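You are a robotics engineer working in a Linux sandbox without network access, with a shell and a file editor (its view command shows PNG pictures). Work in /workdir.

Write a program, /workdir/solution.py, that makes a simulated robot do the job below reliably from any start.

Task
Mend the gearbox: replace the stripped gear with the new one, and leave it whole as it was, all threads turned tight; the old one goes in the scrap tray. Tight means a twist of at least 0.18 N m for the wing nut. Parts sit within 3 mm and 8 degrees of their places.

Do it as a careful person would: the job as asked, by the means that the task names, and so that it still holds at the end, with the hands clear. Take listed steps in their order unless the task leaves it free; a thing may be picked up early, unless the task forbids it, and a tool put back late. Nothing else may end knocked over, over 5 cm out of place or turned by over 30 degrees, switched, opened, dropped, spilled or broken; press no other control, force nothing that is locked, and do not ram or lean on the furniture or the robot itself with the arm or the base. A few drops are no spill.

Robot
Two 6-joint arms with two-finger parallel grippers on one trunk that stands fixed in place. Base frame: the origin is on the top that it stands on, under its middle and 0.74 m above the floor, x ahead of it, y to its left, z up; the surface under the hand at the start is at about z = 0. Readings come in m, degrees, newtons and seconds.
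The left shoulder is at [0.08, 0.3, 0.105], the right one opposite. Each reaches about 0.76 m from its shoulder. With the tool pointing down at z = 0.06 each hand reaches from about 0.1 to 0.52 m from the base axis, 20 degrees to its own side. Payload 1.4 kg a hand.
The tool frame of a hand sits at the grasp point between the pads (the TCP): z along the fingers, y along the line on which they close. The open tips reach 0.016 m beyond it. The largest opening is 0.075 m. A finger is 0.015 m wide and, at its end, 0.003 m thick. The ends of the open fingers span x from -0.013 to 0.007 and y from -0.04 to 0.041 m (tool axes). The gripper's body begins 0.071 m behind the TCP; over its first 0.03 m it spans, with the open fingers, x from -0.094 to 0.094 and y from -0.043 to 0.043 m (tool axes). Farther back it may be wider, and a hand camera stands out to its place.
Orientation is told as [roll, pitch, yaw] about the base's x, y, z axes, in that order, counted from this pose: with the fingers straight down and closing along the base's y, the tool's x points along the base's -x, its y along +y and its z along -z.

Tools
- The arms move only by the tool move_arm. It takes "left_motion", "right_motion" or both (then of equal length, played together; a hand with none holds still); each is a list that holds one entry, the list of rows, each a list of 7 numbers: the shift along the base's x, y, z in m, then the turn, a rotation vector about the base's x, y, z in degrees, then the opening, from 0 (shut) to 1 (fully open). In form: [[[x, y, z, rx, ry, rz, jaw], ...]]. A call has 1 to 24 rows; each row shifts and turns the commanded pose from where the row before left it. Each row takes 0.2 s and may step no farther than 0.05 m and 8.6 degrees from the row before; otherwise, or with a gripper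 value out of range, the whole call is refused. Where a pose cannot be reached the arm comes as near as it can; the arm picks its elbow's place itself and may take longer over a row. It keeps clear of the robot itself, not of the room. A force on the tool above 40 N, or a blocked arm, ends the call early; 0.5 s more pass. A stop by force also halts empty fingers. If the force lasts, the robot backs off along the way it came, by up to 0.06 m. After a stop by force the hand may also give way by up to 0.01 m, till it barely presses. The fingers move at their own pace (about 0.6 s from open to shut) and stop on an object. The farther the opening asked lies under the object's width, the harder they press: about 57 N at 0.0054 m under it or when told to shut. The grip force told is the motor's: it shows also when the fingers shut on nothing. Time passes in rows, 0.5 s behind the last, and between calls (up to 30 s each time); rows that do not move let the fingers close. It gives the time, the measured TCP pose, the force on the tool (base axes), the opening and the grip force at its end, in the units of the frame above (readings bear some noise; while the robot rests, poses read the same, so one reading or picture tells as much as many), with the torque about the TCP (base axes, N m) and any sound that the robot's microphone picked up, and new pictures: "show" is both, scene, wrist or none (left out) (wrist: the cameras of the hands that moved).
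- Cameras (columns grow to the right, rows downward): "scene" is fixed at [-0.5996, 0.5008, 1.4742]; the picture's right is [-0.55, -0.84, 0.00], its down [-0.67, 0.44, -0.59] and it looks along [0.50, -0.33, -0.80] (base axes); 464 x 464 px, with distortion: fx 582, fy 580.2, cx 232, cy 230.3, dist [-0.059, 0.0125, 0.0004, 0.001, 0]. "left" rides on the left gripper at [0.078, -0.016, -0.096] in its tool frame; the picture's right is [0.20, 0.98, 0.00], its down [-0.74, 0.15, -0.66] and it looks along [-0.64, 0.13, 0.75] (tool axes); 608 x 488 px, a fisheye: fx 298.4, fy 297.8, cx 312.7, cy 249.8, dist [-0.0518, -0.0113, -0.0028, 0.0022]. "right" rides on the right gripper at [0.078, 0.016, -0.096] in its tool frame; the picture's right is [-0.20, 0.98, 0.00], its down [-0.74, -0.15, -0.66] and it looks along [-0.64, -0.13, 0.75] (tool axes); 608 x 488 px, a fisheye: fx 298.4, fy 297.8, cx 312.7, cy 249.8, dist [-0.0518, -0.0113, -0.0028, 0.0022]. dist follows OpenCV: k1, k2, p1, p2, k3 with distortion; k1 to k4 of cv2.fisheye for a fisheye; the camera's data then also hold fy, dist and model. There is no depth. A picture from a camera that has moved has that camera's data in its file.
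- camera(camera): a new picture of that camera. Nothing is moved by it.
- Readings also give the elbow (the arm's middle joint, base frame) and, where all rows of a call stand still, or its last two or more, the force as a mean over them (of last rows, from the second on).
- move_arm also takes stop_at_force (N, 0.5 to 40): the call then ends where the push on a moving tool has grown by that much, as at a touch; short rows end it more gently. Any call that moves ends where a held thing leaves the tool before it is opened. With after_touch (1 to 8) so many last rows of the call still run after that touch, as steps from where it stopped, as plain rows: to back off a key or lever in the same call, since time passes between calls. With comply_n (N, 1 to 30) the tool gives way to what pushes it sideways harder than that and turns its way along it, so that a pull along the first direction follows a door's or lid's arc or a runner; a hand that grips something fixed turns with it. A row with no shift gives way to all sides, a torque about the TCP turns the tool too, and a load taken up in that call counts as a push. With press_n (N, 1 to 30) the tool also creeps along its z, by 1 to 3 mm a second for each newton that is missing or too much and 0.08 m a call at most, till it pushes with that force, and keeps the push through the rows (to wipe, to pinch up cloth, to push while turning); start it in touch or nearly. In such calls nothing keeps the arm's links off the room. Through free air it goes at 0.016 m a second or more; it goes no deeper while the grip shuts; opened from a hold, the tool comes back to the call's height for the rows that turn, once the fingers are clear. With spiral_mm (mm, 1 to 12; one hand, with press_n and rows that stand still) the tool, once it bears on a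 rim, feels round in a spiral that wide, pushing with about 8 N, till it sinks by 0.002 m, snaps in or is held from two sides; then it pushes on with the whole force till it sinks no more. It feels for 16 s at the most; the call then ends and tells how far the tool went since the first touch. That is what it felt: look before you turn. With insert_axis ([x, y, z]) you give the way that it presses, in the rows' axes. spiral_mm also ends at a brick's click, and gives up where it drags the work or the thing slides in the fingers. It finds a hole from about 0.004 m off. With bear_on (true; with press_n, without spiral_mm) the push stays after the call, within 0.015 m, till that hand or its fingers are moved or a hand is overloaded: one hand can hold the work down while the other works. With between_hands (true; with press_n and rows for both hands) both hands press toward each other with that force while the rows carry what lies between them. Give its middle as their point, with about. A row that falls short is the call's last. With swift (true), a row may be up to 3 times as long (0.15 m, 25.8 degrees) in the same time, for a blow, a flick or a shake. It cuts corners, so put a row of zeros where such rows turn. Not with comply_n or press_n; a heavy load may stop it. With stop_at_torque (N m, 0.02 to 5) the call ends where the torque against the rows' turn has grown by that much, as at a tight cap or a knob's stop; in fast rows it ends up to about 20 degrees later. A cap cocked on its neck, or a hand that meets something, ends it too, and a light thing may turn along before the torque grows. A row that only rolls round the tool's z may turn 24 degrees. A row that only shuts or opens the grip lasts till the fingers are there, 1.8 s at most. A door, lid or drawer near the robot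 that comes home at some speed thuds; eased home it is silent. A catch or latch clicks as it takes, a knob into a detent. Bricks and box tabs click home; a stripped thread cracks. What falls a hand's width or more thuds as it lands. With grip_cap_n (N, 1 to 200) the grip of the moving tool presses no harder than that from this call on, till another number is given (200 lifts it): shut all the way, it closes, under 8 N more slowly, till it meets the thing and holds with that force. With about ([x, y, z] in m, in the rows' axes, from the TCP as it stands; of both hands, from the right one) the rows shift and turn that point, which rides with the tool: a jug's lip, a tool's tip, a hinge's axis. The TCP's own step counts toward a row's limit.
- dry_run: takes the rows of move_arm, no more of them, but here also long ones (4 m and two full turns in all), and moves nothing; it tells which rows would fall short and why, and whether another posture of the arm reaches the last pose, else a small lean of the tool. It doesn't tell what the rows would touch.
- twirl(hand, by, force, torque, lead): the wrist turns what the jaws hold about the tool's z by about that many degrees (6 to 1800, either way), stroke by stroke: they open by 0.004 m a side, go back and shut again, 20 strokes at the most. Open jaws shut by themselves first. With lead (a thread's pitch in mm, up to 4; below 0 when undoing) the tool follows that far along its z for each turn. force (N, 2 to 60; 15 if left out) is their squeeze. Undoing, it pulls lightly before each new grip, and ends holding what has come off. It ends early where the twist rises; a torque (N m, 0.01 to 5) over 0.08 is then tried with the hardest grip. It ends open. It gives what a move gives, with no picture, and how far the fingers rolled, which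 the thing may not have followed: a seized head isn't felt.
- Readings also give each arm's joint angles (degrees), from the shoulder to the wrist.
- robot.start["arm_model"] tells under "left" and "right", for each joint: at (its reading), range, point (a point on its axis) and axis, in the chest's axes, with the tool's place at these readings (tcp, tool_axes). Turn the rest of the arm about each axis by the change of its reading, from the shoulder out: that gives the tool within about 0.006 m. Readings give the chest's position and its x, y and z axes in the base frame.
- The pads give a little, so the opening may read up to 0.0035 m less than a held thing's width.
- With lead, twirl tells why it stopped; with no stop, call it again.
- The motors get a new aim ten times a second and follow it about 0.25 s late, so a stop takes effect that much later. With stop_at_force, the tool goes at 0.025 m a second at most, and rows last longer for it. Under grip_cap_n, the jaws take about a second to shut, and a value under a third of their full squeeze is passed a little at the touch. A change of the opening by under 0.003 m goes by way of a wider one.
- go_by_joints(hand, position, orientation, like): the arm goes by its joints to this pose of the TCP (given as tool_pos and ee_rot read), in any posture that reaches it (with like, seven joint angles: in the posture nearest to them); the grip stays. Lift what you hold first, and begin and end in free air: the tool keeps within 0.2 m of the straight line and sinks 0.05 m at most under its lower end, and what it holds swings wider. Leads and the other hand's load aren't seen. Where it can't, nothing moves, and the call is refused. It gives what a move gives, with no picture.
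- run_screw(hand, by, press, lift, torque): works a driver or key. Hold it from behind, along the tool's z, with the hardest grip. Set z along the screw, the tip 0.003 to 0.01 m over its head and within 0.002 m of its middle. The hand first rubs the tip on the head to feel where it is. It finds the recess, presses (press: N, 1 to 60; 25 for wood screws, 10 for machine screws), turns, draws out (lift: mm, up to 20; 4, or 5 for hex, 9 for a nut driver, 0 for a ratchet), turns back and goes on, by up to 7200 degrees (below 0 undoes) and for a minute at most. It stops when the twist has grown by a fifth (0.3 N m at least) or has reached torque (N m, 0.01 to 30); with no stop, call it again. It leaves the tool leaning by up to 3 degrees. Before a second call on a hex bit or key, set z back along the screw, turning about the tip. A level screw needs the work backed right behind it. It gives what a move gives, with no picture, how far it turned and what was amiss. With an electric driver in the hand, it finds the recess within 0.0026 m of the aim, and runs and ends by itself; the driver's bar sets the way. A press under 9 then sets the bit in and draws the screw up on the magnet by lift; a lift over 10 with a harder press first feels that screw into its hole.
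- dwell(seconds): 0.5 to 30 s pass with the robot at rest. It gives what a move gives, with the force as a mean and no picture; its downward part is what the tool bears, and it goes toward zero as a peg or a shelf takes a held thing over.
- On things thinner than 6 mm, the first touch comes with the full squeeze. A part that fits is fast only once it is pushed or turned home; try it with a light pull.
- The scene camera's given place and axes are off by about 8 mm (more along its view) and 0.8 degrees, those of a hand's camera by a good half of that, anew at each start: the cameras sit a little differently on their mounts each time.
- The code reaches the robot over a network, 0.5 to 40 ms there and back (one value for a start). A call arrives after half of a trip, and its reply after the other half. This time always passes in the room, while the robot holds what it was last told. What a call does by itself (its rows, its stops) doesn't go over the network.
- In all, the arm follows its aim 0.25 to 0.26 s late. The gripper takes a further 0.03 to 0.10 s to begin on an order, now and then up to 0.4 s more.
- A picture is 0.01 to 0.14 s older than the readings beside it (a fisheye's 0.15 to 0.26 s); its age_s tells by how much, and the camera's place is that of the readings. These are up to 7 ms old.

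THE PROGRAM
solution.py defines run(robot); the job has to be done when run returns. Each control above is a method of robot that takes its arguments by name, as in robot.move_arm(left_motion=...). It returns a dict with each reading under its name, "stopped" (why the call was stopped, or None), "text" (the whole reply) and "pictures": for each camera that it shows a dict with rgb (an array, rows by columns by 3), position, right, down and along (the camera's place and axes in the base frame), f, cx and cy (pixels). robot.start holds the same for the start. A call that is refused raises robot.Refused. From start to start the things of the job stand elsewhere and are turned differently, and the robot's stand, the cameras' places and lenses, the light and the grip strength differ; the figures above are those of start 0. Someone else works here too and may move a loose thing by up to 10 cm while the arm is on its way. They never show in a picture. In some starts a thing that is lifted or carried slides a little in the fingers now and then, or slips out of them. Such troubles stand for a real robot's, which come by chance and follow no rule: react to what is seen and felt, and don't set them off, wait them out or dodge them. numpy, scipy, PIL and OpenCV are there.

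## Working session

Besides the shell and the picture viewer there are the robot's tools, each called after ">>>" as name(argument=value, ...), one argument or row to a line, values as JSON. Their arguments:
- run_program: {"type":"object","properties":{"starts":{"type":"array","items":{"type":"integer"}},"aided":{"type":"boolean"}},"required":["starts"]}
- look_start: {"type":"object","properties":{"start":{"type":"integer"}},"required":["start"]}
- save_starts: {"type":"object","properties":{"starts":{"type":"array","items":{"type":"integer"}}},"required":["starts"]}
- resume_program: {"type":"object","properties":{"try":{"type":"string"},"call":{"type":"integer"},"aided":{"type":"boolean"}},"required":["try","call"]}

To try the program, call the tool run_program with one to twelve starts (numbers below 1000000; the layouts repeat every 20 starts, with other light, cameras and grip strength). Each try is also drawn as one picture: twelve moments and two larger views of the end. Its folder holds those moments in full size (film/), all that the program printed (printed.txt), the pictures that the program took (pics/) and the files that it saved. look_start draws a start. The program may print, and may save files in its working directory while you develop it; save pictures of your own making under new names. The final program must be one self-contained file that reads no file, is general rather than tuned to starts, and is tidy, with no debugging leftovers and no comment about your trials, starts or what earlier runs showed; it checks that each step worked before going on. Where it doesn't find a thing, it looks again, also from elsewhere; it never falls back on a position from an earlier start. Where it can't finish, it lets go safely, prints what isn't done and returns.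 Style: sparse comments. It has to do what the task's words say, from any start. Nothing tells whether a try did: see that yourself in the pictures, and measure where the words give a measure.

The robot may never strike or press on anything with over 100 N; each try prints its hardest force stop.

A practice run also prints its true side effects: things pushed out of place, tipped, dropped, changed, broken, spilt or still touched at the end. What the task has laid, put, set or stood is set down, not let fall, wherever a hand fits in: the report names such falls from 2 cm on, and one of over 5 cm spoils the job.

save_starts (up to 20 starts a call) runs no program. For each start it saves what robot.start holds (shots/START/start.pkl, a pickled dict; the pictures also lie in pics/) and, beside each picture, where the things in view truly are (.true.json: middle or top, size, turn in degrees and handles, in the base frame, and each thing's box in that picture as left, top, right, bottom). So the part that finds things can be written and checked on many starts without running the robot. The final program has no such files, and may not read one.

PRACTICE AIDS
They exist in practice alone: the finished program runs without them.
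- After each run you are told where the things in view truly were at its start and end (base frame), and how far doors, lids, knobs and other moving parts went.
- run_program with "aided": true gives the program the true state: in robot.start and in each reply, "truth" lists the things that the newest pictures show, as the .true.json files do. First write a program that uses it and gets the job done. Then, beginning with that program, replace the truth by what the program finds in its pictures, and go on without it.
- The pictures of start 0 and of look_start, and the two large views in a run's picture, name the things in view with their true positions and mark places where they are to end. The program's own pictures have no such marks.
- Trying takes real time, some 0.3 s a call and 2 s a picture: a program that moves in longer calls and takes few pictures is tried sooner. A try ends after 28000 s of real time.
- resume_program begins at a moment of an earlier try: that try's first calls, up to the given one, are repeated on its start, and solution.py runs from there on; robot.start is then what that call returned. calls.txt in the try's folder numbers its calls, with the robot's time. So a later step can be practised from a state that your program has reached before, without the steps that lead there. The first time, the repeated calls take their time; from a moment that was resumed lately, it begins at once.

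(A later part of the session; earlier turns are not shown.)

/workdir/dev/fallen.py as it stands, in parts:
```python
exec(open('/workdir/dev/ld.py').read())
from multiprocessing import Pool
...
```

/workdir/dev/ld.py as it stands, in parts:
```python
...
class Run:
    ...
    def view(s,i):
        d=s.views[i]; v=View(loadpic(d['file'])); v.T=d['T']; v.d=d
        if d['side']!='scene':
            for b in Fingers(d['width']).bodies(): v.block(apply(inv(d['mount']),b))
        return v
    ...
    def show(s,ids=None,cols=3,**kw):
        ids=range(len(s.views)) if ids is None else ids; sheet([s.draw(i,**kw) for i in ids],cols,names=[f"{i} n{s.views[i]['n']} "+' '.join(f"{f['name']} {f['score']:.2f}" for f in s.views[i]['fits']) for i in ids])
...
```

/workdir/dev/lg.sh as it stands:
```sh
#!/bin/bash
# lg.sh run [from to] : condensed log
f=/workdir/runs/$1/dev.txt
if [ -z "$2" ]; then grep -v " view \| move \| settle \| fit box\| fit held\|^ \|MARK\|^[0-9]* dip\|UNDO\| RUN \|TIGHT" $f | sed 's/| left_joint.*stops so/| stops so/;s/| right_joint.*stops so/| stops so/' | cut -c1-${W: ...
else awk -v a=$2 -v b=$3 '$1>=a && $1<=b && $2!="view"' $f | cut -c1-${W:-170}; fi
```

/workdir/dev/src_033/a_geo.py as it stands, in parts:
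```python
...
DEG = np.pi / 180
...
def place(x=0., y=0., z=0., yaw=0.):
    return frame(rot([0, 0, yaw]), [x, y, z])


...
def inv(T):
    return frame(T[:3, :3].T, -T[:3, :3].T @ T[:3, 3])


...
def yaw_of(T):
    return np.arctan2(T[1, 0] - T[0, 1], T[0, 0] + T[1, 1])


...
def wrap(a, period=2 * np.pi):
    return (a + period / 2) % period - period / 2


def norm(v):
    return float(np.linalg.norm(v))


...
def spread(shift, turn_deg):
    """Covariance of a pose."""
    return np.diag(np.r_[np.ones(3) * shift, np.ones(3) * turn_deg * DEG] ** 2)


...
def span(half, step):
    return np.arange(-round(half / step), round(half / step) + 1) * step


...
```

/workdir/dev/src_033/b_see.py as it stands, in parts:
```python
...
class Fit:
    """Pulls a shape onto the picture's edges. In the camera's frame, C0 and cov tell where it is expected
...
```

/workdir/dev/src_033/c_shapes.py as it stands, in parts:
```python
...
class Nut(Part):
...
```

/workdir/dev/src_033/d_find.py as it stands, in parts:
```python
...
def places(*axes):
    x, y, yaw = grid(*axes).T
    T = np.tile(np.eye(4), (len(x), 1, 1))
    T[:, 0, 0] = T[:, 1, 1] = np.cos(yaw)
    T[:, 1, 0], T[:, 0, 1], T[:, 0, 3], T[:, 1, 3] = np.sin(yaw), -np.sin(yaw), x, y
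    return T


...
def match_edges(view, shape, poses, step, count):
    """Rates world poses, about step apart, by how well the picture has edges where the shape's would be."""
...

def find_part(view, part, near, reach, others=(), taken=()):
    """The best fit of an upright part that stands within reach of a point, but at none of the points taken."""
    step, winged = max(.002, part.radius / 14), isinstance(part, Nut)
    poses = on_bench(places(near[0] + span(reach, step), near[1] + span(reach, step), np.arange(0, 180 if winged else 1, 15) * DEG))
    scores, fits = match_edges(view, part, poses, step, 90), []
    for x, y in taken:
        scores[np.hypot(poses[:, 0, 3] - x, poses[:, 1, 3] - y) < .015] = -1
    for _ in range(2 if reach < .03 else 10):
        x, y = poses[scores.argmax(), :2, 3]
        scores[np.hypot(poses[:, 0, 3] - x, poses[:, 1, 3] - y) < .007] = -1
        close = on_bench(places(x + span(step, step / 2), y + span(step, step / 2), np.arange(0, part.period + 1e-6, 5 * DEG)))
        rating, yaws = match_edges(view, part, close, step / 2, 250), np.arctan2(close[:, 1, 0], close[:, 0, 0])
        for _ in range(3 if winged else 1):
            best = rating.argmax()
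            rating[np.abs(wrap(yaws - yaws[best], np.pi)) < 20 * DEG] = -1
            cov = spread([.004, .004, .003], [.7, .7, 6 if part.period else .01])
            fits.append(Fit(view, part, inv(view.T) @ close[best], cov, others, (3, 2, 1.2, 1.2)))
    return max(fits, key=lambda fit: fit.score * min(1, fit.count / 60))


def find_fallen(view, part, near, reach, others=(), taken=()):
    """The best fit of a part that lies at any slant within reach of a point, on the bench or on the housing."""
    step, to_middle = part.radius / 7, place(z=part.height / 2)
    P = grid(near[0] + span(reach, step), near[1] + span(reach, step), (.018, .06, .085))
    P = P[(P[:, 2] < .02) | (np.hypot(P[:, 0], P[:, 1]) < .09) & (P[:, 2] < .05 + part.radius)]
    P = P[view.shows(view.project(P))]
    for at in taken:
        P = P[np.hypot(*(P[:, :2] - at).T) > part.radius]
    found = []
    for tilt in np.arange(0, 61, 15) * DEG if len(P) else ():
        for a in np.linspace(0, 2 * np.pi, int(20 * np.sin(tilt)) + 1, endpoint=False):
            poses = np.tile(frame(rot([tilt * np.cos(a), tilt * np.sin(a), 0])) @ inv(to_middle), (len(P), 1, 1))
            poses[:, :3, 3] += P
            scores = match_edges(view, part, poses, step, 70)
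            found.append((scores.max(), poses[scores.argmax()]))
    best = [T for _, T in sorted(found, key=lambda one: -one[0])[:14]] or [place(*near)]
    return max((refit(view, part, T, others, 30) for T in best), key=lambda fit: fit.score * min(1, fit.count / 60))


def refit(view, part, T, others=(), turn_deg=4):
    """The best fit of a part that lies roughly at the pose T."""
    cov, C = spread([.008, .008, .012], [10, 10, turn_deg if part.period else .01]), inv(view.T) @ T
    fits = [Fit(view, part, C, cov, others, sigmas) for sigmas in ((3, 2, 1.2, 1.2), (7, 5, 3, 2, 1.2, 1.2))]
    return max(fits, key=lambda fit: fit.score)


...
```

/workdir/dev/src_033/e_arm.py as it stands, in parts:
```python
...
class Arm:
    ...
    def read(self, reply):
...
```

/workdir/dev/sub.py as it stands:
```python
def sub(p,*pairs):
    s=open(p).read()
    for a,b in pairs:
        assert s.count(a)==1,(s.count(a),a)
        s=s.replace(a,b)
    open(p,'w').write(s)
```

View /tmp/m.png

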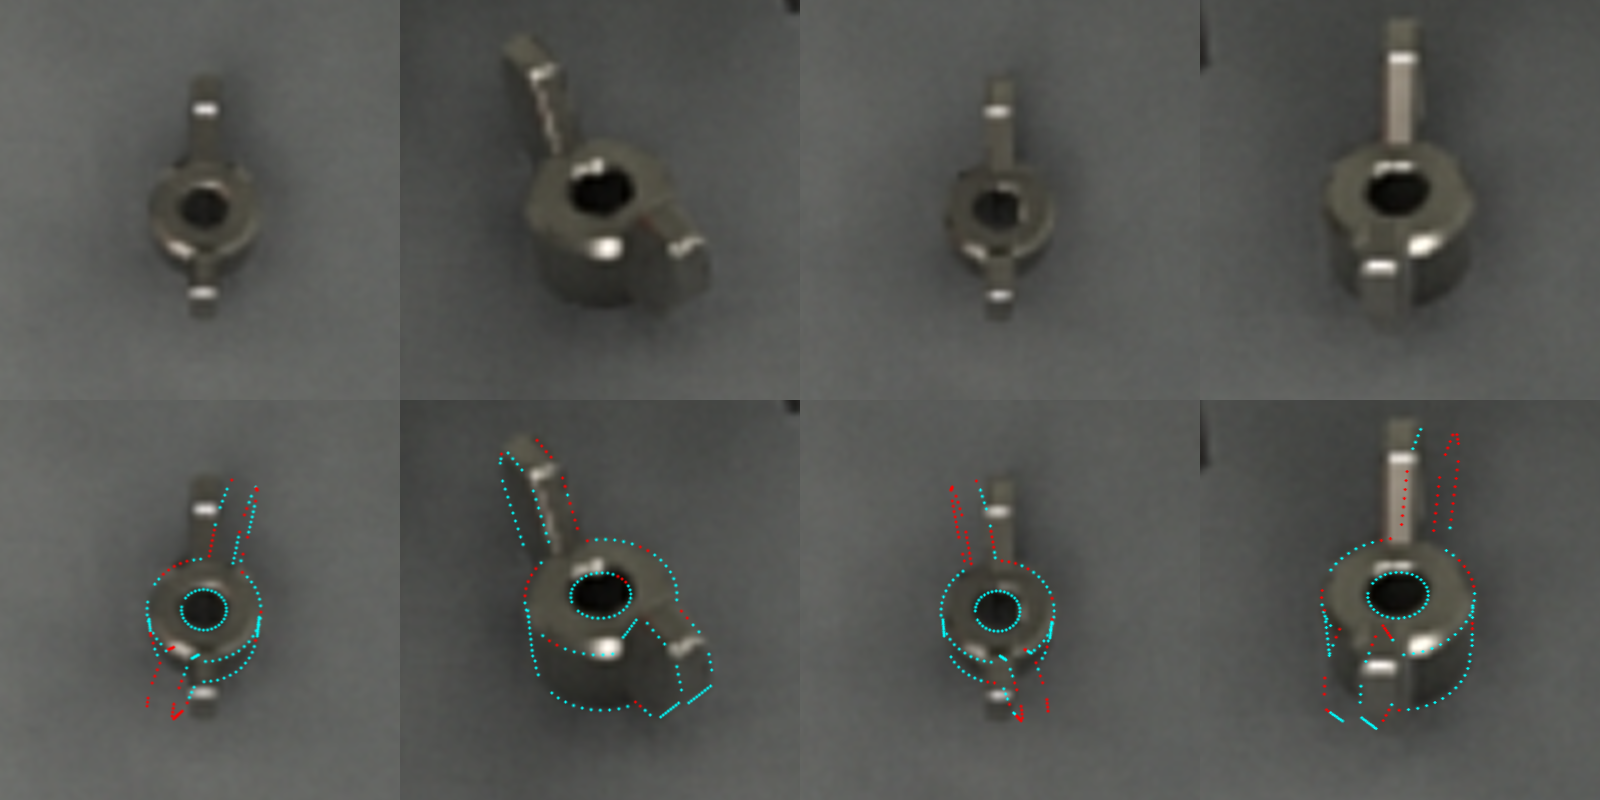

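```bash
cd /workdir; cat dev/nut.py; cat > /tmp/a.py <<'E'
exec(open('dev/ld.py').read())
r=Run('033_start133')
nut=Nut('n',place())
for i,d in enumerate(r.views):
    if d['n'] in (350,353,355,360,365,368,370,375):
        v=r.view(i)
        out=[]
        for yaw in range(0,60,5):
            close=places(-.0268+span(.002,.001),-.5212+span(.002,.001),[yaw*DEG])
            rt=match_edges(v,nut,close,.001,250)
            f=Fit(v,nut,inv(v.T)@close[rt.argmax()],spread([.004,.004,.003],[.7,.7,6]),(),(3,2,1.2,1.2))
            out.append(f'{rt.max():.3f}>{yaw_of(v.T@f.C)/DEG:.0f}:{f.score:.2f}')
        print(d['n'],*out)
E
python /tmp/a.py
```

```text
import sys,glob,pickle,re,os,numpy as np
np.set_printoptions(precision=1,suppress=True,linewidth=200)
for d in sorted(glob.glob(f'/workdir/runs/{sys.argv[1]}_*')):
    log=pickle.load(open(d+'/log.pkl','rb'))['log']; txt=open(d+'/dev.txt').read().splitlines()
    t0={t['name']:t for t in log[0][2]['truth']}; G=np.array(t0['spline cap']['centre'][:2])
    step=None; out=[]
    for l in txt:
        w=l.split()
        if len(w)<3: continue
        if w[1]=='STEP':
            step=int(w[2])
            if step in(9,10): out.append(f'\n   nut{step}')
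        if step in (9,10):
            if w[1]=='TOUCH': out.append(f'T{w[2]}')
            if w[1]=='dip':
                r=log[int(w[0])][2]; stud=G+[0,-.073 if step==9 else .073]
                side='left' if 'left_motion' in log[int(w[0])][1] else 'right'
                ns=[t for t in r.get('truth',[]) if t['name']=='wing nut']
                e=np.array(re.findall(r'\[(.*?)\]',l)[0].split(),float)
                if ns:
                    t=min(ns,key=lambda t:np.linalg.norm(np.array(t['centre'][:2])-stud)); p=(np.array(t['centre'][:2])-stud)*1e3
                    h=np.radians(48); fwd=np.array([np.cos(h),np.sin(h)]); lat=np.array([-fwd[1],fwd[0]])
                    out.append(f"{side[0]} true f{p@fwd:.1f} l{p@lat:.1f} z{t['centre'][2]*1e3:.0f} t{t['tilt']} model f{-e[:2]@fwd:.1f} l{-e[:2]@lat:.1f} z{-e[2]:.1f}")
                else: out.append('?')
            if w[1]=='PULL': out.append('OK' if float(w[2])<4 else 'miss\n          ')
    print(os.path.basename(d),' '.join(out))
350 0.269>10:0.51 0.279>10:0.51 0.264>11:0.51 0.251>12:0.51 0.237>28:0.62 0.228>29:0.62 0.226>29:0.62 0.230>29:0.62 0.257>29:0.62 0.271>41:0.51 0.275>42:0.51 0.289>43:0.49
353 0.178>2:0.40 0.213>5:0.41 0.252>17:0.54 0.302>17:0.54 0.346>17:0.54 0.383>29:0.66 0.431>29:0.66 0.349>29:0.66 0.312>41:0.49 0.270>42:0.49 0.258>43:0.47 0.253>54:0.46
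355 0.257>7:0.53 0.277>9:0.54 0.280>9:0.54 0.256>29:0.69 0.265>29:0.69 0.248>29:0.69 0.237>29:0.69 0.242>29:0.69 0.230>29:0.69 0.241>29:0.69 0.265>45:0.47 0.293>51:0.48
360 0.271>12:0.56 0.278>13:0.56 0.299>13:0.56 0.291>14:0.55 0.247>29:0.65 0.224>29:0.65 0.248>29:0.65 0.239>29:0.65 0.253>30:0.65 0.294>42:0.49 0.305>44:0.49 0.294>47:0.48
365 0.231>3:0.49 0.236>15:0.55 0.226>15:0.55 0.241>16:0.55 0.224>29:0.70 0.221>29:0.71 0.252>29:0.71 0.233>29:0.70 0.232>29:0.70 0.246>42:0.50 0.249>44:0.50 0.252>49:0.48
368 0.315>8:0.49 0.324>8:0.48 0.340>14:0.50 0.367>16:0.51 0.348>29:0.55 0.348>31:0.58 0.357>31:0.59 0.283>31:0.58 0.295>31:0.58 0.298>44:0.45 0.300>55:0.40 0.286>56:0.39
370 0.282>2:0.50 0.272>2:0.50 0.245>16:0.51 0.247>29:0.62 0.242>29:0.62 0.226>29:0.62 0.252>29:0.62 0.254>29:0.62 0.270>29:0.62 0.272>43:0.52 0.271>44:0.52 0.274>45:0.51
375 0.219>8:0.46 0.229>15:0.51 0.215>15:0.51 0.210>16:0.51 0.184>29:0.63 0.192>29:0.64 0.219>29:0.63 0.194>29:0.63 0.216>29:0.63 0.233>42:0.47 0.248>47:0.48 0.245>50:0.48
```

```bash
cd /workdir; cp -r src dev/src_034pre; python - <<'E'
exec(open('dev/sub.py').read())
sub('src/d_find.py',("""    return max(fits, key=lambda fit: fit.score * min(1, fit.count / 60))


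def find_fallen""","""    if winged:
        C = best_of(fits).C
        fits += [Fit(view, part, C @ place(yaw=turn), cov, others, (3, 2, 1.2, 1.2)) for turn in np.arange(10, 180, 10) * DEG]
    return best_of(fits)


def find_fallen"""),
("""            cov = spread([.004, .004, .003], [.7, .7, 6 if part.period else .01])
""",""),
("""    for x, y in taken:
        scores[np.hypot(poses""","""    cov = spread([.004, .004, .003], [.7, .7, 6 if part.period else .01])
    for x, y in taken:
        scores[np.hypot(poses"""),
("""    return max((refit(view, part, T, others, 30) for T in best), key=lambda fit: fit.score * min(1, fit.count / 60))""",
"""    return best_of(refit(view, part, T, others, 30) for T in best)"""),
("""def find_part(""","""def best_of(fits):
    return max(fits, key=lambda fit: fit.score * min(1, fit.count / 60))


def find_part("""))
E
grep -n "def dev_fit" -A12 dev/*.py | head -40; nproc
cat > /tmp/a.py <<'E'
exec(open('dev/ld.py').read())
from multiprocessing import Pool
def one(d):
    r=Run(d); out=[]
    for i,dv in enumerate(r.views):
        for f in dv['fits']:
            if f['name'].endswith('wing nut') and not f['name'].startswith('shaft') and f['score']>.36:
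                v=r.view(i); T=v.T@f['C']; nut=Nut('n',place())
                t=time.time(); g=find_part(v,nut,T[:2,3]+[.001,-.001],.012); t=time.time()-t
                U=v.T@g.C
                out.append(f"{f['name'][0]}{dv['n']}: {wrap(yaw_of(T),np.pi)/DEG:.0f}/{f['score']:.2f}"+(f" -> {wrap(yaw_of(U),np.pi)/DEG:.0f}/{g.score:.2f} d{norm((U-T)[:2,3])*1e3:.1f}" if abs(wrap(yaw_of(U)-yaw_of(T),np.pi))>3*DEG else ''))
    return os.path.basename(d)+' '+' | '.join(sorted(out))+f' t{t:.2f}'
with Pool(4) as p:
    for s in p.map(one,sorted(glob.glob('/workdir/runs/02[78]_*')+glob.glob('/workdir/runs/033_*'))): print(s)
E
python /tmp/a.py
```

```text
dev/hooks.py:25:def dev_fit(name, view, fit, d=None):
dev/hooks.py-26-    dev_note('fit', name, round(fit.score, 2), fit.count, '' if d is None else np.r_[(apply(d, [0, 0, .09]) - [0, 0, .09]) * 1000, np.degrees(log(d)[3:])].round(2))
dev/hooks.py-27-    if hasattr(view, 'id') and fit.count and fit.edges.count:
dev/hooks.py-28-        _D['views'][view.id]['fits'].append(dict(name=name, C=fit.C, score=fit.score, uv=view.pixels(apply(fit.C, fit.edges.X)).astype(np.float32), merit=fit.merit.astype(np.float32)))
dev/hooks.py-29-    dev_flush(2)
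dev/hooks.py-30-def dev_flush(keep=0):
dev/hooks.py-31-    for v in _D['views'][:len(_D['views']) - keep]:
dev/hooks.py-32-        if 'view' in v: v['T'] = v.pop('view').T
dev/hooks.py-33-def dev_save():
dev/hooks.py-34-    dev_flush()
dev/hooks.py-35-    _pk.dump(dict(log=_D['log'], views=_D['views']), open('log.pkl', 'wb'))
dev/hooks.py-36-    dev_note('real', round(_tm.time() - _D['t0']), 'sim', _D.get('time'))
dev/hooks.py-37-class _P(_pk.Pickler):
--
dev/ld.py:38:def dev_fit(*a): pass
dev/ld.py-39-def lastrun(k=-1): return sorted(glob.glob('/workdir/runs/*'),key=os.path.getmtime)[k]
dev/ld.py-40-class Run:
dev/ld.py-41-    def __init__(s,run):
dev/ld.py-42-        s.dir=run if run.startswith('/') else '/workdir/runs/'+run.replace('runs/',''); d=pickle.load(open(s.dir+'/log.pkl','rb')); s.log=d['log']; s.views=d['views']
dev/ld.py-43-        fs={c:sorted(glob.glob(f'{s.dir}/pics/*_{c}.png'),key=lambda f:int(os.path.basename(f).split('_')[0])) for c in ['left','right','scene']}
dev/ld.py-44-        for c in fs:
dev/ld.py-45-            vs=[v for v in s.views if v['side']==c]
dev/ld.py-46-            for v,f in zip(vs[::-1],fs[c][::-1]): v['file']=f
dev/ld.py-47-    def view(s,i):
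dev/ld.py-48-        d=s.views[i]; v=View(loadpic(d['file'])); v.T=d['T']; v.d=d
dev/ld.py-49-        if d['side']!='scene':
dev/ld.py-50-            for b in Fingers(d['width']).bodies(): v.block(apply(inv(d['mount']),b))
2
027_start100 f116: 57/0.69 | f434: 57/0.67 | f437: 57/0.65 | f441: 57/0.56 | s184: -39/0.67 | s349: -38/0.56 | s352: -39/0.65 | s356: -41/0.53 t1.35
027_start101 f123: 58/0.71 | f430: 59/0.70 | f433: 59/0.69 | f437: 58/0.58 | s190: 85/0.77 | s351: 84/0.63 | s354: 83/0.70 | s358: 84/0.57 t0.90
027_start102 f115: 78/0.62 | f430: 79/0.61 | f433: 79/0.58 | f437: 79/0.54 | s178: -88/0.60 | s343: -87/0.58 | s346: -88/0.56 | s350: -88/0.52 t1.30
027_start103 f112: 4/0.68 | f426: 4/0.68 | f429: 4/0.60 | f433: 4/0.55 | s182: -71/0.74 | s341: -71/0.61 | s344: -72/0.66 | s348: -71/0.56 t1.02
027_start104 f128: 34/0.66 | f478: 34/0.67 | f483: 30/0.56 | f486: 31/0.59 | f490: 32/0.51 | s199: 72/0.59 | s389: 72/0.64 | s392: 71/0.64 | s396: 72/0.52 t0.90
027_start105 f122: 35/0.58 | f459: 52/0.47 -> 36/0.53 d0.4 | f462: 35/0.62 | f464: 51/0.44 -> 36/0.55 d0.1 | f467: 35/0.59 | f469: 37/0.49 | f472: 35/0.54 | f476: 35/0.54 | s188: -17/0.60 | s365: -34/0.48 -> -14/0.51 d0.2 | s368: -16/0.56 | s370: -17/0.54 | s373: -16/0.57 | s377: -16/0.55 t0.92
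027_start106 f120: 3/0.62 | f494: 3/0.55 | f497: 2/0.58 | f501: 3/0.52 | s189: 19/0.57 | s377: 18/0.61 | s380: 18/0.61 | s384: 18/0.53 t0.94
027_start107 f119: 74/0.72 | f459: 73/0.65 | f462: 72/0.65 | f466: 73/0.53 | s195: -53/0.57 | s371: -55/0.50 | s374: -53/0.62 | s378: -54/0.46 t0.98
027_start108 f118: -85/0.71 | f430: -86/0.61 | f433: -86/0.61 | f437: -86/0.54 | s183: 79/0.71 | s345: 79/0.69 | s348: 78/0.61 | s352: 78/0.54 t1.00
027_start109 f114: 76/0.65 | f457: 77/0.64 | f461: 76/0.66 | f465: 76/0.56 | f479: -79/0.68 | f481: -80/0.60 | f484: -80/0.63 | f488: -79/0.51 | s186: -37/0.54 | s373: -37/0.49 | s376: -37/0.57 | s380: -36/0.56 t0.92
027_start110 f124: 9/0.74 | f471: 8/0.72 | f474: 8/0.61 | f478: 9/0.51 | s197: 68/0.62 | s368: 68/0.60 | s371: 67/0.67 | s375: 67/0.54 | s387: -89/0.64 | s389: -89/0.63 | s392: -89/0.65 | s396: -88/0.55 t0.98
027_start111 f130: 51/0.67 | f455: 50/0.61 | f458: 50/0.59 | f462: 50/0.54 | s201: 73/0.66 | s367: 73/0.62 | s370: 72/0.63 | s374: 73/0.54 t0.90
028_start112 f115: 64/0.72 | f427: 64/0.64 | f430: 65/0.59 | f434: 64/0.51 | s184: 84/0.73 | s347: 83/0.64 | s350: 83/0.61 | s354: 84/0.53 t1.30
028_start113 f118: 73/0.74 | f435: 65/0.55 -> 73/0.61 d0.9 | f438: 72/0.64 | f442: 73/0.59 | s187: -19/0.60 | s345: -20/0.52 | s348: -19/0.60 | s352: -20/0.50 t1.03
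028_start114 f117: 26/0.54 | f443: 28/0.58 | f446: 28/0.59 | f450: 17/0.45 -> 28/0.60 d0.9 | s182: -1/0.54 | s346: 1/0.52 | s349: -1/0.56 | s353: -0/0.49 t0.91
028_start115 f118: 13/0.64 | s185: -58/0.67 t1.23
028_start116 f114: 69/0.67 | f430: 68/0.62 | f433: 70/0.64 | f437: 69/0.57 | s185: -53/0.55 | s347: -51/0.54 | s350: -39/0.53 -> -53/0.59 d0.3 | s354: -53/0.50 t1.03
028_start117 f118: -70/0.70 | f533: -73/0.57 -> -69/0.61 d0.4 | f536: -70/0.62 | f540: -70/0.56 | s187: 18/0.65 | s356: 18/0.59 | s359: 16/0.61 | s363: -55/0.44 -> 17/0.52 d0.5 | s444: 20/0.57 | s446: 22/0.56 | s449: 19/0.63 | s453: 19/0.52 t1.02
028_start118 f118: -5/0.53 | f430: -8/0.65 | f433: -5/0.51 | f437: -7/0.49 | s181: 34/0.43 -> 25/0.59 d1.0 | s346: 25/0.63 | s349: 25/0.59 | s353: 25/0.51 t1.08
028_start119 f116: 20/0.61 | f440: 21/0.66 | f443: 21/0.58 | f447: 21/0.52 | s187: -53/0.55 | s349: -51/0.52 | s352: -53/0.60 | s356: -53/0.49 t1.00
028_start120 f114: 85/0.62 | f423: 86/0.64 | f426: 85/0.62 | f430: 86/0.55 | s183: -7/0.59 | s342: -6/0.64 | s345: -7/0.60 | s349: -7/0.60 t0.93
028_start121 f114: 52/0.68 | f428: 52/0.64 | f431: 51/0.59 | f435: 52/0.55 | s185: -24/0.69 | s343: -24/0.69 | s346: -22/0.55 | s350: -24/0.55 t1.50
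028_start122 f116: -33/0.59 | f444: -31/0.61 | f447: -32/0.51 | f451: -32/0.59 | s186: 58/0.65 | s351: 58/0.64 | s354: 57/0.65 | s358: 58/0.53 t1.04
028_start123 f115: 9/0.55 | f431: 7/0.77 | f434: 7/0.61 | f438: 7/0.62 | s193: -66/0.72 | s353: -66/0.56 | s356: -66/0.66 | s360: -66/0.55 t0.95
033_start124 f123: 39/0.74 | f483: 40/0.68 | f486: 39/0.68 | f490: 40/0.62 | s194: -62/0.62 | s396: -63/0.67 | s399: -62/0.69 | s403: -63/0.58 t0.95
033_start125 f116: 19/0.55 | f433: 26/0.52 -> 19/0.58 d0.5 | f436: 20/0.57 | f440: 20/0.47 | s184: -23/0.62 | s346: -24/0.59 | s349: -26/0.65 | s353: -24/0.60 t0.96
033_start126 f118: -10/0.44 -> 1/0.57 d0.9 | f471: -5/0.52 -> 3/0.63 d2.5 | f474: 2/0.57 | f478: 2/0.53 | s188: 17/0.66 | s348: 18/0.61 | s351: 17/0.60 | s355: -52/0.41 -> 16/0.52 d0.7 t0.91
033_start127 f121: -18/0.55 | f451: -19/0.52 | f454: -19/0.56 | f458: -18/0.55 | s190: -52/0.63 | s361: -51/0.58 | s364: -52/0.61 | s368: -53/0.42 t0.95
033_start128 f116: 84/0.61 | f432: 78/0.48 -> 86/0.51 d0.3 | f435: 83/0.61 | f439: 84/0.53 | s184: 74/0.55 | s349: 75/0.54 | s352: 74/0.62 | s356: 75/0.49 t0.96
033_start129 f115: 85/0.73 | f449: 85/0.60 | f452: 85/0.65 | f456: 85/0.51 | s186: 26/0.74 | s352: 24/0.64 | s357: 15/0.72 | s360: 14/0.66 | s364: 14/0.56 t0.70
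033_start130 f125: 20/0.70 | f453: 22/0.61 | f456: 19/0.62 | f460: 20/0.52 | s194: -61/0.60 | s356: -59/0.53 | s359: -61/0.62 | s363: -61/0.53 t0.94
033_start131 f122: 51/0.58 | f461: 53/0.55 | f464: 53/0.56 | f468: 53/0.52 | s189: -37/0.50 | s372: -37/0.59 | s375: -37/0.59 | s379: -37/0.53 t0.92
033_start132 f116: 59/0.74 | f432: 59/0.58 | f435: 58/0.63 | f439: 59/0.53 | s185: 63/0.71 | s347: 62/0.67 | s350: 61/0.67 | s354: 62/0.57 t0.46
033_start133 f120: 23/0.62 | s192: 29/0.63 | s350: 10/0.51 -> 28/0.63 d0.1 | s353: 29/0.66 | s355: 10/0.53 -> 29/0.69 d0.1 | s358: 29/0.66 | s360: 13/0.56 -> 29/0.65 d0.1 | s363: 29/0.58 | s365: 45/0.49 -> 29/0.71 d0.1 | s368: 16/0.52 -> 31/0.58 d0.3 | s370: 45/0.51 -> 29/0.63 d0.2 | s373: 28/0.58 | s375: 47/0.48 -> 29/0.65 d0.1 | s378: 30/0.58 t0.90
033_start134 f117: 22/0.37 -> 28/0.38 d0.3 | f119: -21/0.63 | f122: -22/0.49 | f126: -22/0.50 | f137: 5/0.61 | f140: 5/0.52 | f144: 5/0.50 | f158: 20/0.54 | f502: 20/0.54 | f505: 20/0.56 | f509: 20/0.55 | s231: 55/0.69 | s394: 55/0.57 | s397: 55/0.64 | s401: 56/0.54 | s412: -85/0.65 | s414: -84/0.59 | s417: -85/0.63 | s421: -84/0.46 t0.47
033_start135 f114: -47/0.59 | f422: -46/0.47 | f425: -46/0.68 | f429: -46/0.55 | s181: -28/0.56 | s335: -27/0.46 | s338: -27/0.54 | s342: -27/0.54 t0.45
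```

```bash
cd /workdir; W=200 dev/lg.sh 033_start134 100 160 | grep -v settle; cat > /tmp/a.py <<'E'
exec(open('dev/ld.py').read())
r=Run('033_start134')
ids=[i for i,v in enumerate(r.views) if 105<v['n']<160]
r.show(ids,4,sc=.7)
E
python /tmp/a.py
```

```text
101 move 8 [-0.01 -0.57 -1.51  1.51  0.46  1.42] [ 2.4  0.4  9.1  0.  -1.   1.8] [-3.2, 1.3, -8.7] 
101 UNDO 10 0.0139 0.7 [-3.2, 1.3, -8.7] []
103 move 9 [ 0.17  0.23 -0.23 -0.01  0.15  0.37] [ 0.5 -0.7  0.2  0.2 -0.   0.2] [-2.1, 1.4, -0.7] 
105 move 8 [-0.2  -0.39 -0.28  0.55 -0.15  1.11] [ 0.2  0.4  2.9 -0.4 -0.3  1.7] [-2.4, 0.4, -2.1] 
105 UNDO 11 0.0139 6.3 [-2.4, 0.4, -2.1] []
106 move 3 [-0.18 -0.12 -0.16  0.04 -0.07 -0.51] [ 0.5  0.5  1.2 -0.1 -0.1 -0.4] [-0.1, 0.8, -2.7] 
106 PULL 12.0 [-0.1, 0.8, -2.7] []
107 move 3 [ 0.04 -0.16 -0.16 -0.04  0.02  0.07] [ 0.8 -0.6  1.4 -0.2 -0.4  0. ] [-0.1, 0.7, -3.3] 
109 SHORT time_s: 188.4 | left_tool_pos: [0.0229, 0.5763, 0.0667] | left_ee_rot: [-4.5, -12.3, 109.1] | left_force: [1.3, 0.8, -0.1] | left_moment: [-0.05, 0.23, -0.11] | left_width: 0.0 | left_grasp_
109 LOST first wing nut [-0.2414  0.4641  0.0684] .072, -0.3079, 0.3689]
109 MARK lost
111 ANCHOR [0.5 0.1 0.1] [0.1 0.  0.  0.  0.1 0.  0. ] None
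112 move 4 [-0.41  0.09  0.19 -0.23  0.19  0.06] [-3.3 -0.3 -1.4 -0.1  0.2  0.6] [1.8, -4.8, -2.7] 
113 fit box 0.0 0 [ 0. -0.  0.  0.  0.  0.]
113 fit first wing nut 0.21 179 [-230.5   483.1     0.53   -0.02   -0.03   74.47]
113 fit first wing nut 0.31 178 [-227.46  487.4     0.54    0.01   -0.     62.31]
114 move 4 [ 0.1   0.09 -0.32  0.29 -0.21 -0.05] [ 1.4  0.2  0.9 -0.  -0.3 -0.2] [1.6, -5.7, -3.5] 
115 fit box 0.0 0 [ 0.  0. -0.  0.  0.  0.]
115 fit first wing nut 0.25 184 [-230.3   482.31    0.02    0.     -0.08   15.01]
115 fit first wing nut 0.25 179 [-229.46  488.51   -0.34   -0.07   -0.08   54.06]
116 move 6 [-0.09 -0.04 -0.12  0.74 -0.01 -0.14] [ 0.2 -3.   1.2 -0.6 -0.2 -0.1] [1.0, 3.7, 2.3] 
117 fit box 0.0 0 [ 0. -0. -0.  0.  0.  0.]
117 fit first wing nut 0.26 172 [-227.59  481.93    0.16    0.      0.02   31.37]
117 fit first wing nut 0.37 176 [-228.94  489.04   -0.06    0.11   -0.08   22.03]
118 move 6 [ 0.09 -0.08  0.   -0.06 -0.12  0.13] [ 1.  -0.   0.2  0.1 -0.2  0. ] [0.5, 4.1, 1.5] 
119 fit box 0.0 0 [ 0. -0.  0.  0.  0.  0.]
119 fit first wing nut 0.15 170 [-236.74  470.99   -0.13   -0.06   -0.04 -176.05]
119 fit first wing nut 0.63 179 [-86.04 439.72  -0.15  -0.15  -0.12 159.11]
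120 GRASP True [  0.   3.  19.  -9.  -9. -90.] lean 12 clear 77
121 move 6 [-0.1   0.11  0.21 -0.66  0.05 -0.34] [-0.2  2.1 -1.4  0.4 -0.  -0.3] [-0.5, 0.4, 2.0] 
122 fit box 0.0 0 [ 0. -0. -0.  0.  0.  0.]
122 fit first wing nut 0.49 177 [-85.79 441.4    1.46  -0.1    0.15 158.01]
123 move 4 [ 0.08  0.11 -0.13 -0.53 -0.04  0.15] [ 2.   2.6  0.1  0.5 -0.3  0.1] [1.7, -0.5, 4.5] 
124 move 3 [ 0.11  1.13  1.48 -3.25 -0.06  0.34] [  2.8   3.1 -11.3   0.7  -0.5   0.3] [0.9, -0.6, 16.2] 
125 TOUCH -6.2 [0.1, -1.9, 1.8]
126 fit box 0.0 0 [ 0. -0. -0.  0.  0.  0.]
126 fit first wing nut 0.5 169 [-86.93 439.    -1.22   0.01   0.12 158.5 ]
130 fit box 0.0 0 [0. 0. 0. 0. 0. 0.]
131 move 4 [-0.08 -0.1  -0.5   0.51 -0.11 -0.  ] [ 0.1  0.6  2.7 -0.  -0.1  0.1] [0.5, 0.0, -2.1] 
131 HELD 0.6
133 SHORT time_s: 247.3 | left_tool_pos: [-0.0469, 0.5647, 0.044] | left_ee_rot: [-4.5, -12.7, 117.0] | left_force: [0.5, 0.0, 0.4] | left_mean force: [0.26, 0.37, 2.29] | left_moment: [0.03, 0.01, 0.
133 LOST first wing nut [-0.3094  0.4511  0.0445] _elbow: [0.072, -0.3079, 0.3689]
133 MARK lost
135 ANCHOR [-0.1  0.   0. ] [0. 0. 0. 0. 0. 0. 0.] None
136 move 6 [ 0.07  0.08 -0.09  0.17 -0.04 -0.04] [ 0.7 -0.1  0.1 -0.1 -0.1 -0.1] [1.9, -5.3, -2.0] 
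137 fit box 0.0 0 [ 0. -0. -0.  0.  0.  0.]
137 fit first wing nut 0.61 177 [-311.28  456.03    1.66    0.16    0.      4.89]
138 GRASP True [ -0.   3.  19.  -9.  -9. -90.] lean 12 clear 37
139 move 6 [ 0.07 -0.3   0.27  0.05 -0.17 -0.21] [ 1.4 -1.   0.2  0.1 -0.1 -0.4] [-1.4, 3.7, 1.4] 
140 fit box 0.0 0 [-0. -0.  0.  0.  0.  0.]
140 fit first wing nut 0.52 177 [-312.11  462.2    -0.69   -0.14   -0.16    4.51]
141 move 4 [-0.03  0.78  0.08 -0.93  0.04  0.04] [-1.3  2.4 -4.2  0.1  0.1  0.1] [-1.2, 0.5, 8.9] 
142 move 4 [-0.07  1.88  1.53 -3.5  -0.    0.16] [ -1.5   3.1 -15.7   0.2   0.    0.3] [1.1, -2.1, 18.6] 
143 TOUCH -8.0 [0.1, -1.6, 0.7]
144 fit box 0.0 0 [-0.  0. -0.  0.  0.  0.]
144 fit first wing nut 0.5 167 [-310.08  456.35   -0.98   -0.13   -0.05    4.8 ]
149 fit box 0.0 0 [ 0.  0. -0.  0.  0.  0.]
150 move 4 [-0.25 -0.05 -0.42  0.02 -0.14 -0.13] [-2.1  1.8  2.1  0.5  0.1  0.1] [0.0, 0.1, -2.9] 
150 HELD 0.7
152 move 6 [-0.19 -0.05  0.11 -0.46  0.23  0.48] [-2.1  0.8 -0.1  0.3  0.3  0.9] [0.0, 0.0, 1.8] 
153 fit box 0.0 0 [ 0. -0. -0.  0.  0.  0.]
154 move 7 [-0.22  0.91  1.16 -2.17  0.2   0.01] [-2.4  0.5 -9.   0.1  0.3  0.4] [0.9, -0.3, 10.8] 
157 move 5 [-0.07  0.15 -0.61  0.08 -0.02 -0.01] [-1.5  2.4  2.   0.4  0.1  0.1] [-0.1, -0.9, -3.1] 
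158 fit box 0.0 0 [ 0. -0.  0.  0.  0.  0.]
158 fit first wing nut 0.54 177 [-308.74  455.15   -0.39    0.01    0.06   20.06]
158 MARK s2
158 STEP 2 take off the second wing nut 277.2
160 move 36 [-0.02  0.21 -0.29  0.26 -0.08 -0.2 ] [ 0.1 -0.1  0.1  0.1  0.2 -0.3] [2.7, -2.9, 2.8] 
```

View /tmp/m.png

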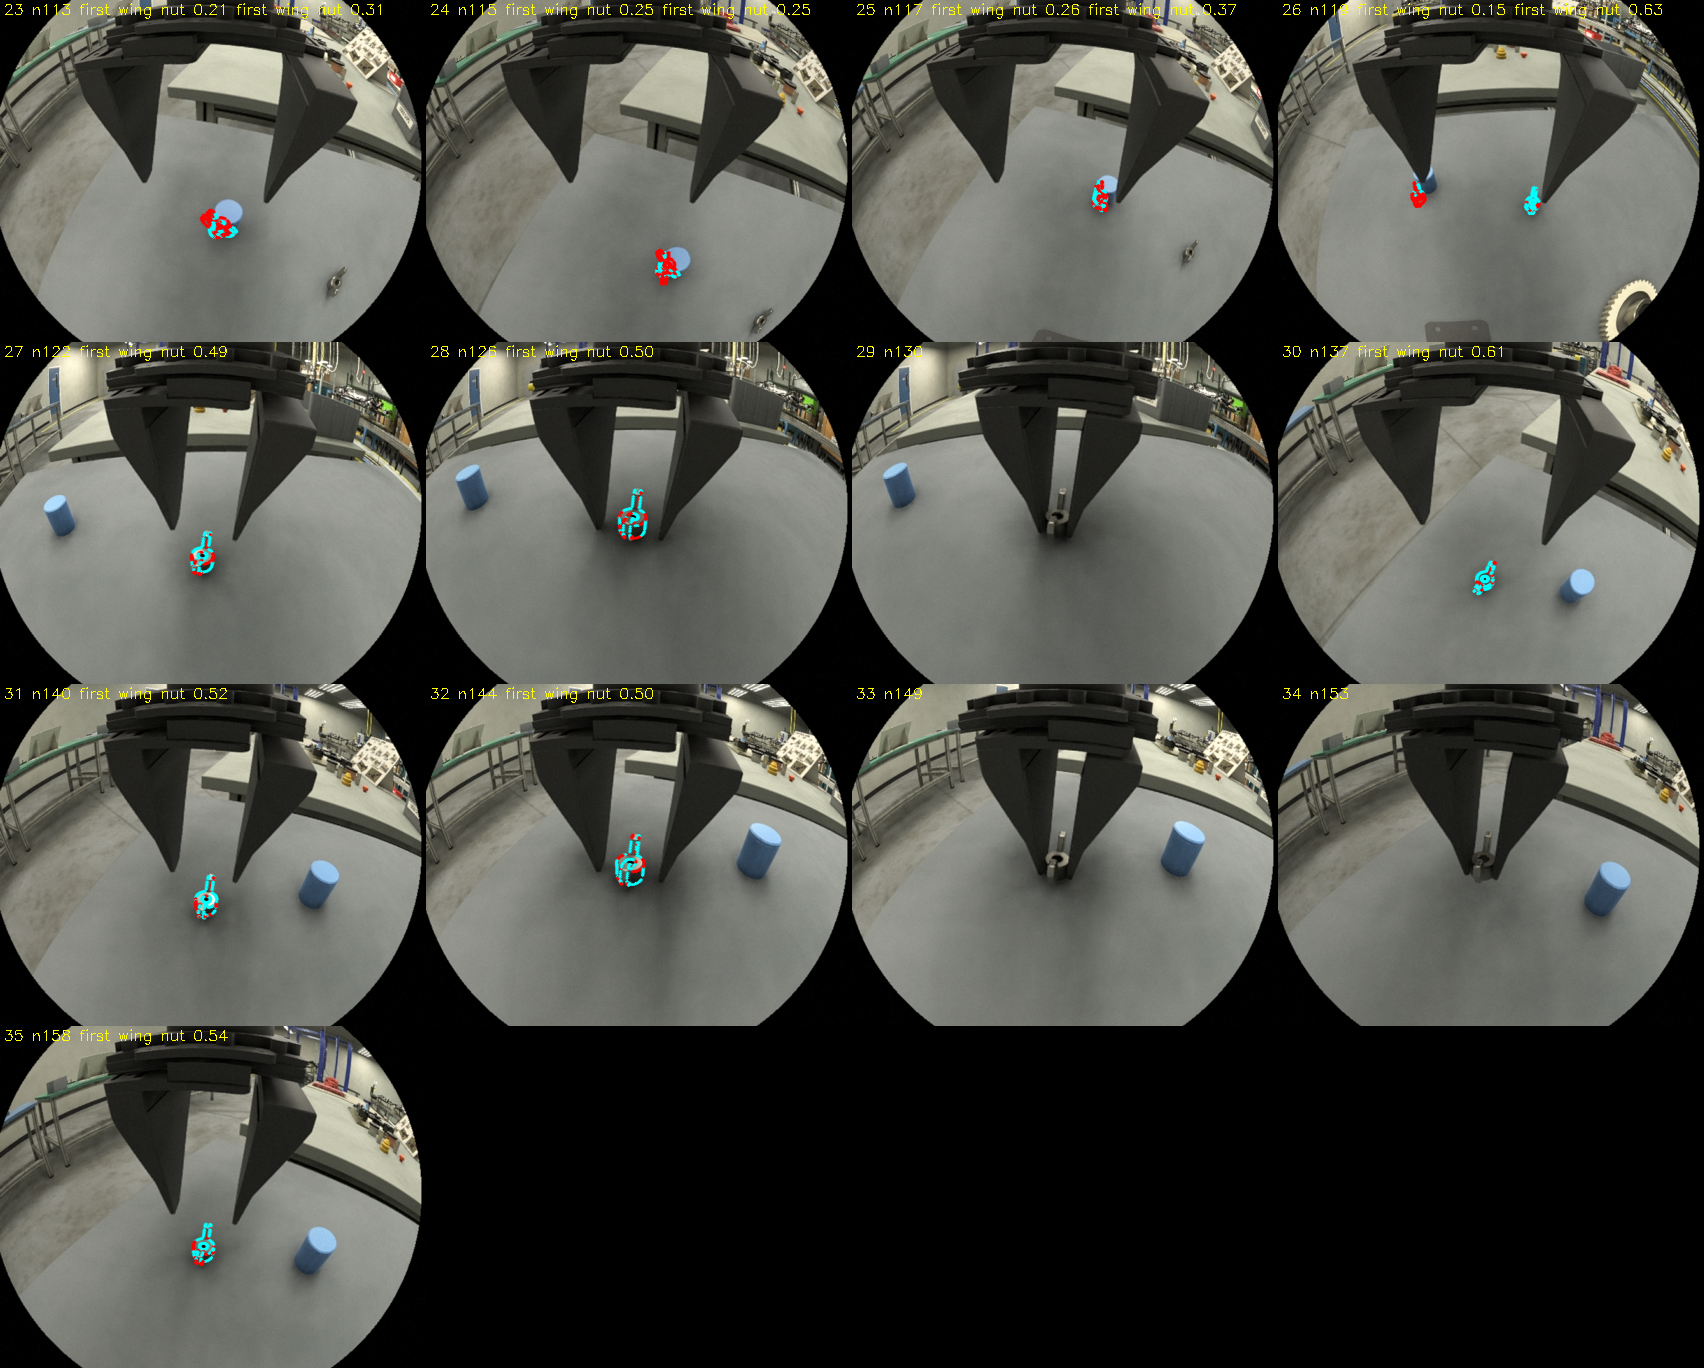

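```bash
cd /workdir; cat runs/02[78]_*/dev.txt runs/033_*/dev.txt | awk '$2=="TOUCH"{print $3}' | sort -n | tr '\n' ' '; echo; cat src/a_geo.py; cat dev/build.py; cat exp/full.py
```

```text
-8.7 -8.3 -8.0 -7.9 -7.8 -7.7 -7.6 -7.1 -6.9 -6.8 -6.6 -6.5 -6.4 -6.4 -6.2 -6.1 -6.0 -5.8 -5.7 -5.6 -5.6 -5.6 -5.5 -5.4 -5.4 -5.0 -4.8 -4.5 -4.5 -4.4 -4.4 -4.3 -4.2 -4.2 -4.1 -4.0 -4.0 -4.0 -3.9 -3.8 -3.8 -3.7 -3.5 -3.5 -3.5 -3.4 -3.3 -3.2 -3.2 -3.2 -3.1 -3.1 -3.0 -3.0 -3.0 -3.0 -3.0 -3.0 -3.0 -2.9 -2.9 -2.9 -2.9 -2.9 -2.8 -2.8 -2.8 -2.8 -2.8 -2.7 -2.7 -2.7 -2.7 -2.7 -2.6 -2.5 -2.5 -2.5 -2.5 -2.5 -2.5 -2.4 -2.4 -2.4 -2.4 -2.4 -2.3 -2.3 -2.3 -2.3 -2.3 -2.3 -2.2 -2.2 -2.2 -2.2 -2.1 -2.1 -2.0 -1.9 -1.9 -1.8 -1.8 -1.7 -1.7 -1.4 -1.3 -1.1 -1.1 -1.0 -0.9 -0.7 -0.7 -0.2 
"""Mend the gearbox: strip it, scrap the old gear, fit the new one and build it up again.

World frame: origin on the table under the gearbox shaft, z up, the wing nuts along y, the motor toward -y.
Poses are 4x4 matrices; lengths are in metres and angles in radians unless a name says otherwise.
"""
from contextlib import suppress

import cv2
import numpy as np
from scipy.ndimage import gaussian_filter1d, uniform_filter1d
from scipy.spatial import ConvexHull
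from scipy.spatial.transform import Rotation

DEG = np.pi / 180
UP = np.array([0., 0., 1.])
DOWN = np.diag([-1., 1., -1.])


# ---------------------------------------------------------------- geometry

def rot(v):
    return cv2.Rodrigues(np.asarray(v, float))[0]


def rotvec(R):
    return Rotation.from_matrix(R).as_rotvec()


def frame(R=None, p=None):
    T = np.eye(4)
    if R is not None:
        T[:3, :3] = R
    if p is not None:
        T[:3, 3] = p
    return T


def place(x=0., y=0., z=0., yaw=0.):
    return frame(rot([0, 0, yaw]), [x, y, z])


def hand(p, yaw, tilt=0.):
    """A tool's pose with the fingers tilted from straight down toward yaw."""
    return frame(rot([0, 0, yaw]) @ rot([0, -tilt, 0]) @ DOWN, p)


def inv(T):
    return frame(T[:3, :3].T, -T[:3, :3].T @ T[:3, 3])


def apply(T, X):
    return np.asarray(X, float) @ T[:3, :3].T + T[:3, 3]


def exp(x):
    return frame(rot(x[3:]), x[:3])


def log(T):
    return np.r_[T[:3, 3], rotvec(T[:3, :3])]


def blend(A, B, t):
    R = rot(t * rotvec(B[:3, :3] @ A[:3, :3].T)) @ A[:3, :3]
    return frame(R, A[:3, 3] + t * (B[:3, 3] - A[:3, 3]))


def raised(T, dz):
    return place(z=dz) @ T


def yaw_of(T):
    return np.arctan2(T[1, 0] - T[0, 1], T[0, 0] + T[1, 1])


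def heading(tool):
    return yaw_of(tool @ frame(DOWN))


def lean_of(T):
    return np.arccos(np.clip(T[2, 2], -1, 1))


def wrap(a, period=2 * np.pi):
    return (a + period / 2) % period - period / 2


def norm(v):
    return float(np.linalg.norm(v))


def skew(v):
    return np.array([[0, -v[2], v[1]], [v[2], 0, -v[0]], [-v[1], v[0], 0]])


def adjoint(T):
    """Maps a small motion given in frame T to the frame that T is given in."""
    R = T[:3, :3]
    return np.block([[R, skew(T[:3, 3]) @ R], [np.zeros((3, 3)), R]])


def spread(shift, turn_deg):
    """Covariance of a pose."""
    return np.diag(np.r_[np.ones(3) * shift, np.ones(3) * turn_deg * DEG] ** 2)


def grid(*axes):
    return np.stack(np.meshgrid(*axes, indexing='ij'), -1).reshape(-1, len(axes))


def span(half, step):
    return np.arange(-round(half / step), round(half / step) + 1) * step


class Chain:
    """The kinematics of an arm as its motors read it."""
    JOINTS = [0, 1, 3, 4, 5, 6]

    def __init__(self, start, side):
        m = start['arm_model'][side]
        chest = np.array(start['chest position'])
        self.q0 = np.radians(m['at'])[self.JOINTS]
        self.limits = np.radians(m['range'])[self.JOINTS]
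        self.points = np.array(m['point'])[self.JOINTS] + chest
        self.axes = np.array(m['axis'])[self.JOINTS]
        self.axes /= np.linalg.norm(self.axes, axis=1)[:, None]
        self.tool = frame(Rotation.from_matrix(np.transpose(m['tool_axes'])).as_matrix(), m['tcp'] + chest)

    def walk(self, q):
        R, t, axes, points = np.eye(3), np.zeros(3), [], []
        for axis, point, turn in zip(self.axes, self.points, q - self.q0):
            axes.append(R @ axis)
            points.append(R @ point + t)
            R = rot(axes[-1] * turn) @ R
            t = points[-1] - R @ point
        T = frame(R, t) @ self.tool
        return T, np.vstack([np.cross(axes, T[:3, 3] - points).T, np.transpose(axes)])

    def pose(self, q):
        return self.walk(q)[0]

    def solve(self, T, q):
        for _ in range(25):
            S, J = self.walk(q)
            e = np.r_[T[:3, 3] - S[:3, 3], cv2.Rodrigues(T[:3, :3] @ S[:3, :3].T)[0].ravel()]
            if np.abs(e).max() < 2e-5:
                return q
            d = np.linalg.solve(J.T @ J + 1e-6 * np.eye(6), J.T @ e)
            q = q + d * min(1, .4 / np.abs(d).max())
        return None

    def room(self, q):
        return min((q - self.limits[:, 0]).min(), (self.limits[:, 1] - q).min())


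# build.py main.py [markfile]  -> dev solution ;  build.py final
import sys,glob,base64,zlib,re
src=''.join(open(f).read() for f in sorted(glob.glob('/workdir/src/[a-z]_*.py')))
if sys.argv[1]=='final':
    src=''.join(l for l in src.splitlines(True) if not l.rstrip().endswith('# dev')).rstrip()+'\n'
    out=sys.argv[2] if len(sys.argv)>2 else '/workdir/solution.py'
    open(out,'w').write(src); sys.exit()
src+=open('/workdir/dev/hooks.py').read()
if len(sys.argv)>2:
    n=int(sys.argv[2][:-4].split('_')[-1]); print('call',n)
    src+=f'_N0={n}\n_STATE={base64.b64encode(zlib.compress(open(sys.argv[2],"rb").read()))!r}\n'
src+=open(sys.argv[1]).read()+'''
def run(robot):
    robot = Log(robot)
    try: main(robot)
    except Exception: dev_note(_tb.format_exc()); print(_tb.format_exc()[-600:])
    finally: dev_save()
'''
compile(src,'s','exec'); open('/workdir/solution.py','w').write(src)
def main(robot):
    if '_STATE' in globals(): J=dev_load(robot)
    else:
        J=Job(robot); J.stage=0; J.begin(); dev_mark('s0',J)
    try:
        for A in J.arms.values():
            if A.held and A.width < A.held.width-.004: J.recover(A,A.held)
        for k,(name,part,leave) in list(enumerate(J.steps()))[J.stage:globals().get('UNTIL',99)]:
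            dev_note('STEP',k,name,_D.get('time'))
            J.handle(part,leave); J.stage=k+1; dev_mark(f's{k+1}',J)
        dev_note('DONE'); print('DONE')
    except Trouble as e:
        dev_note('FAIL',e,_tb.format_exc()); print('FAIL',e)
        dev_mark('fail',J)
        for A in J.arms.values(): A.snap()
    J.stand_down()
```

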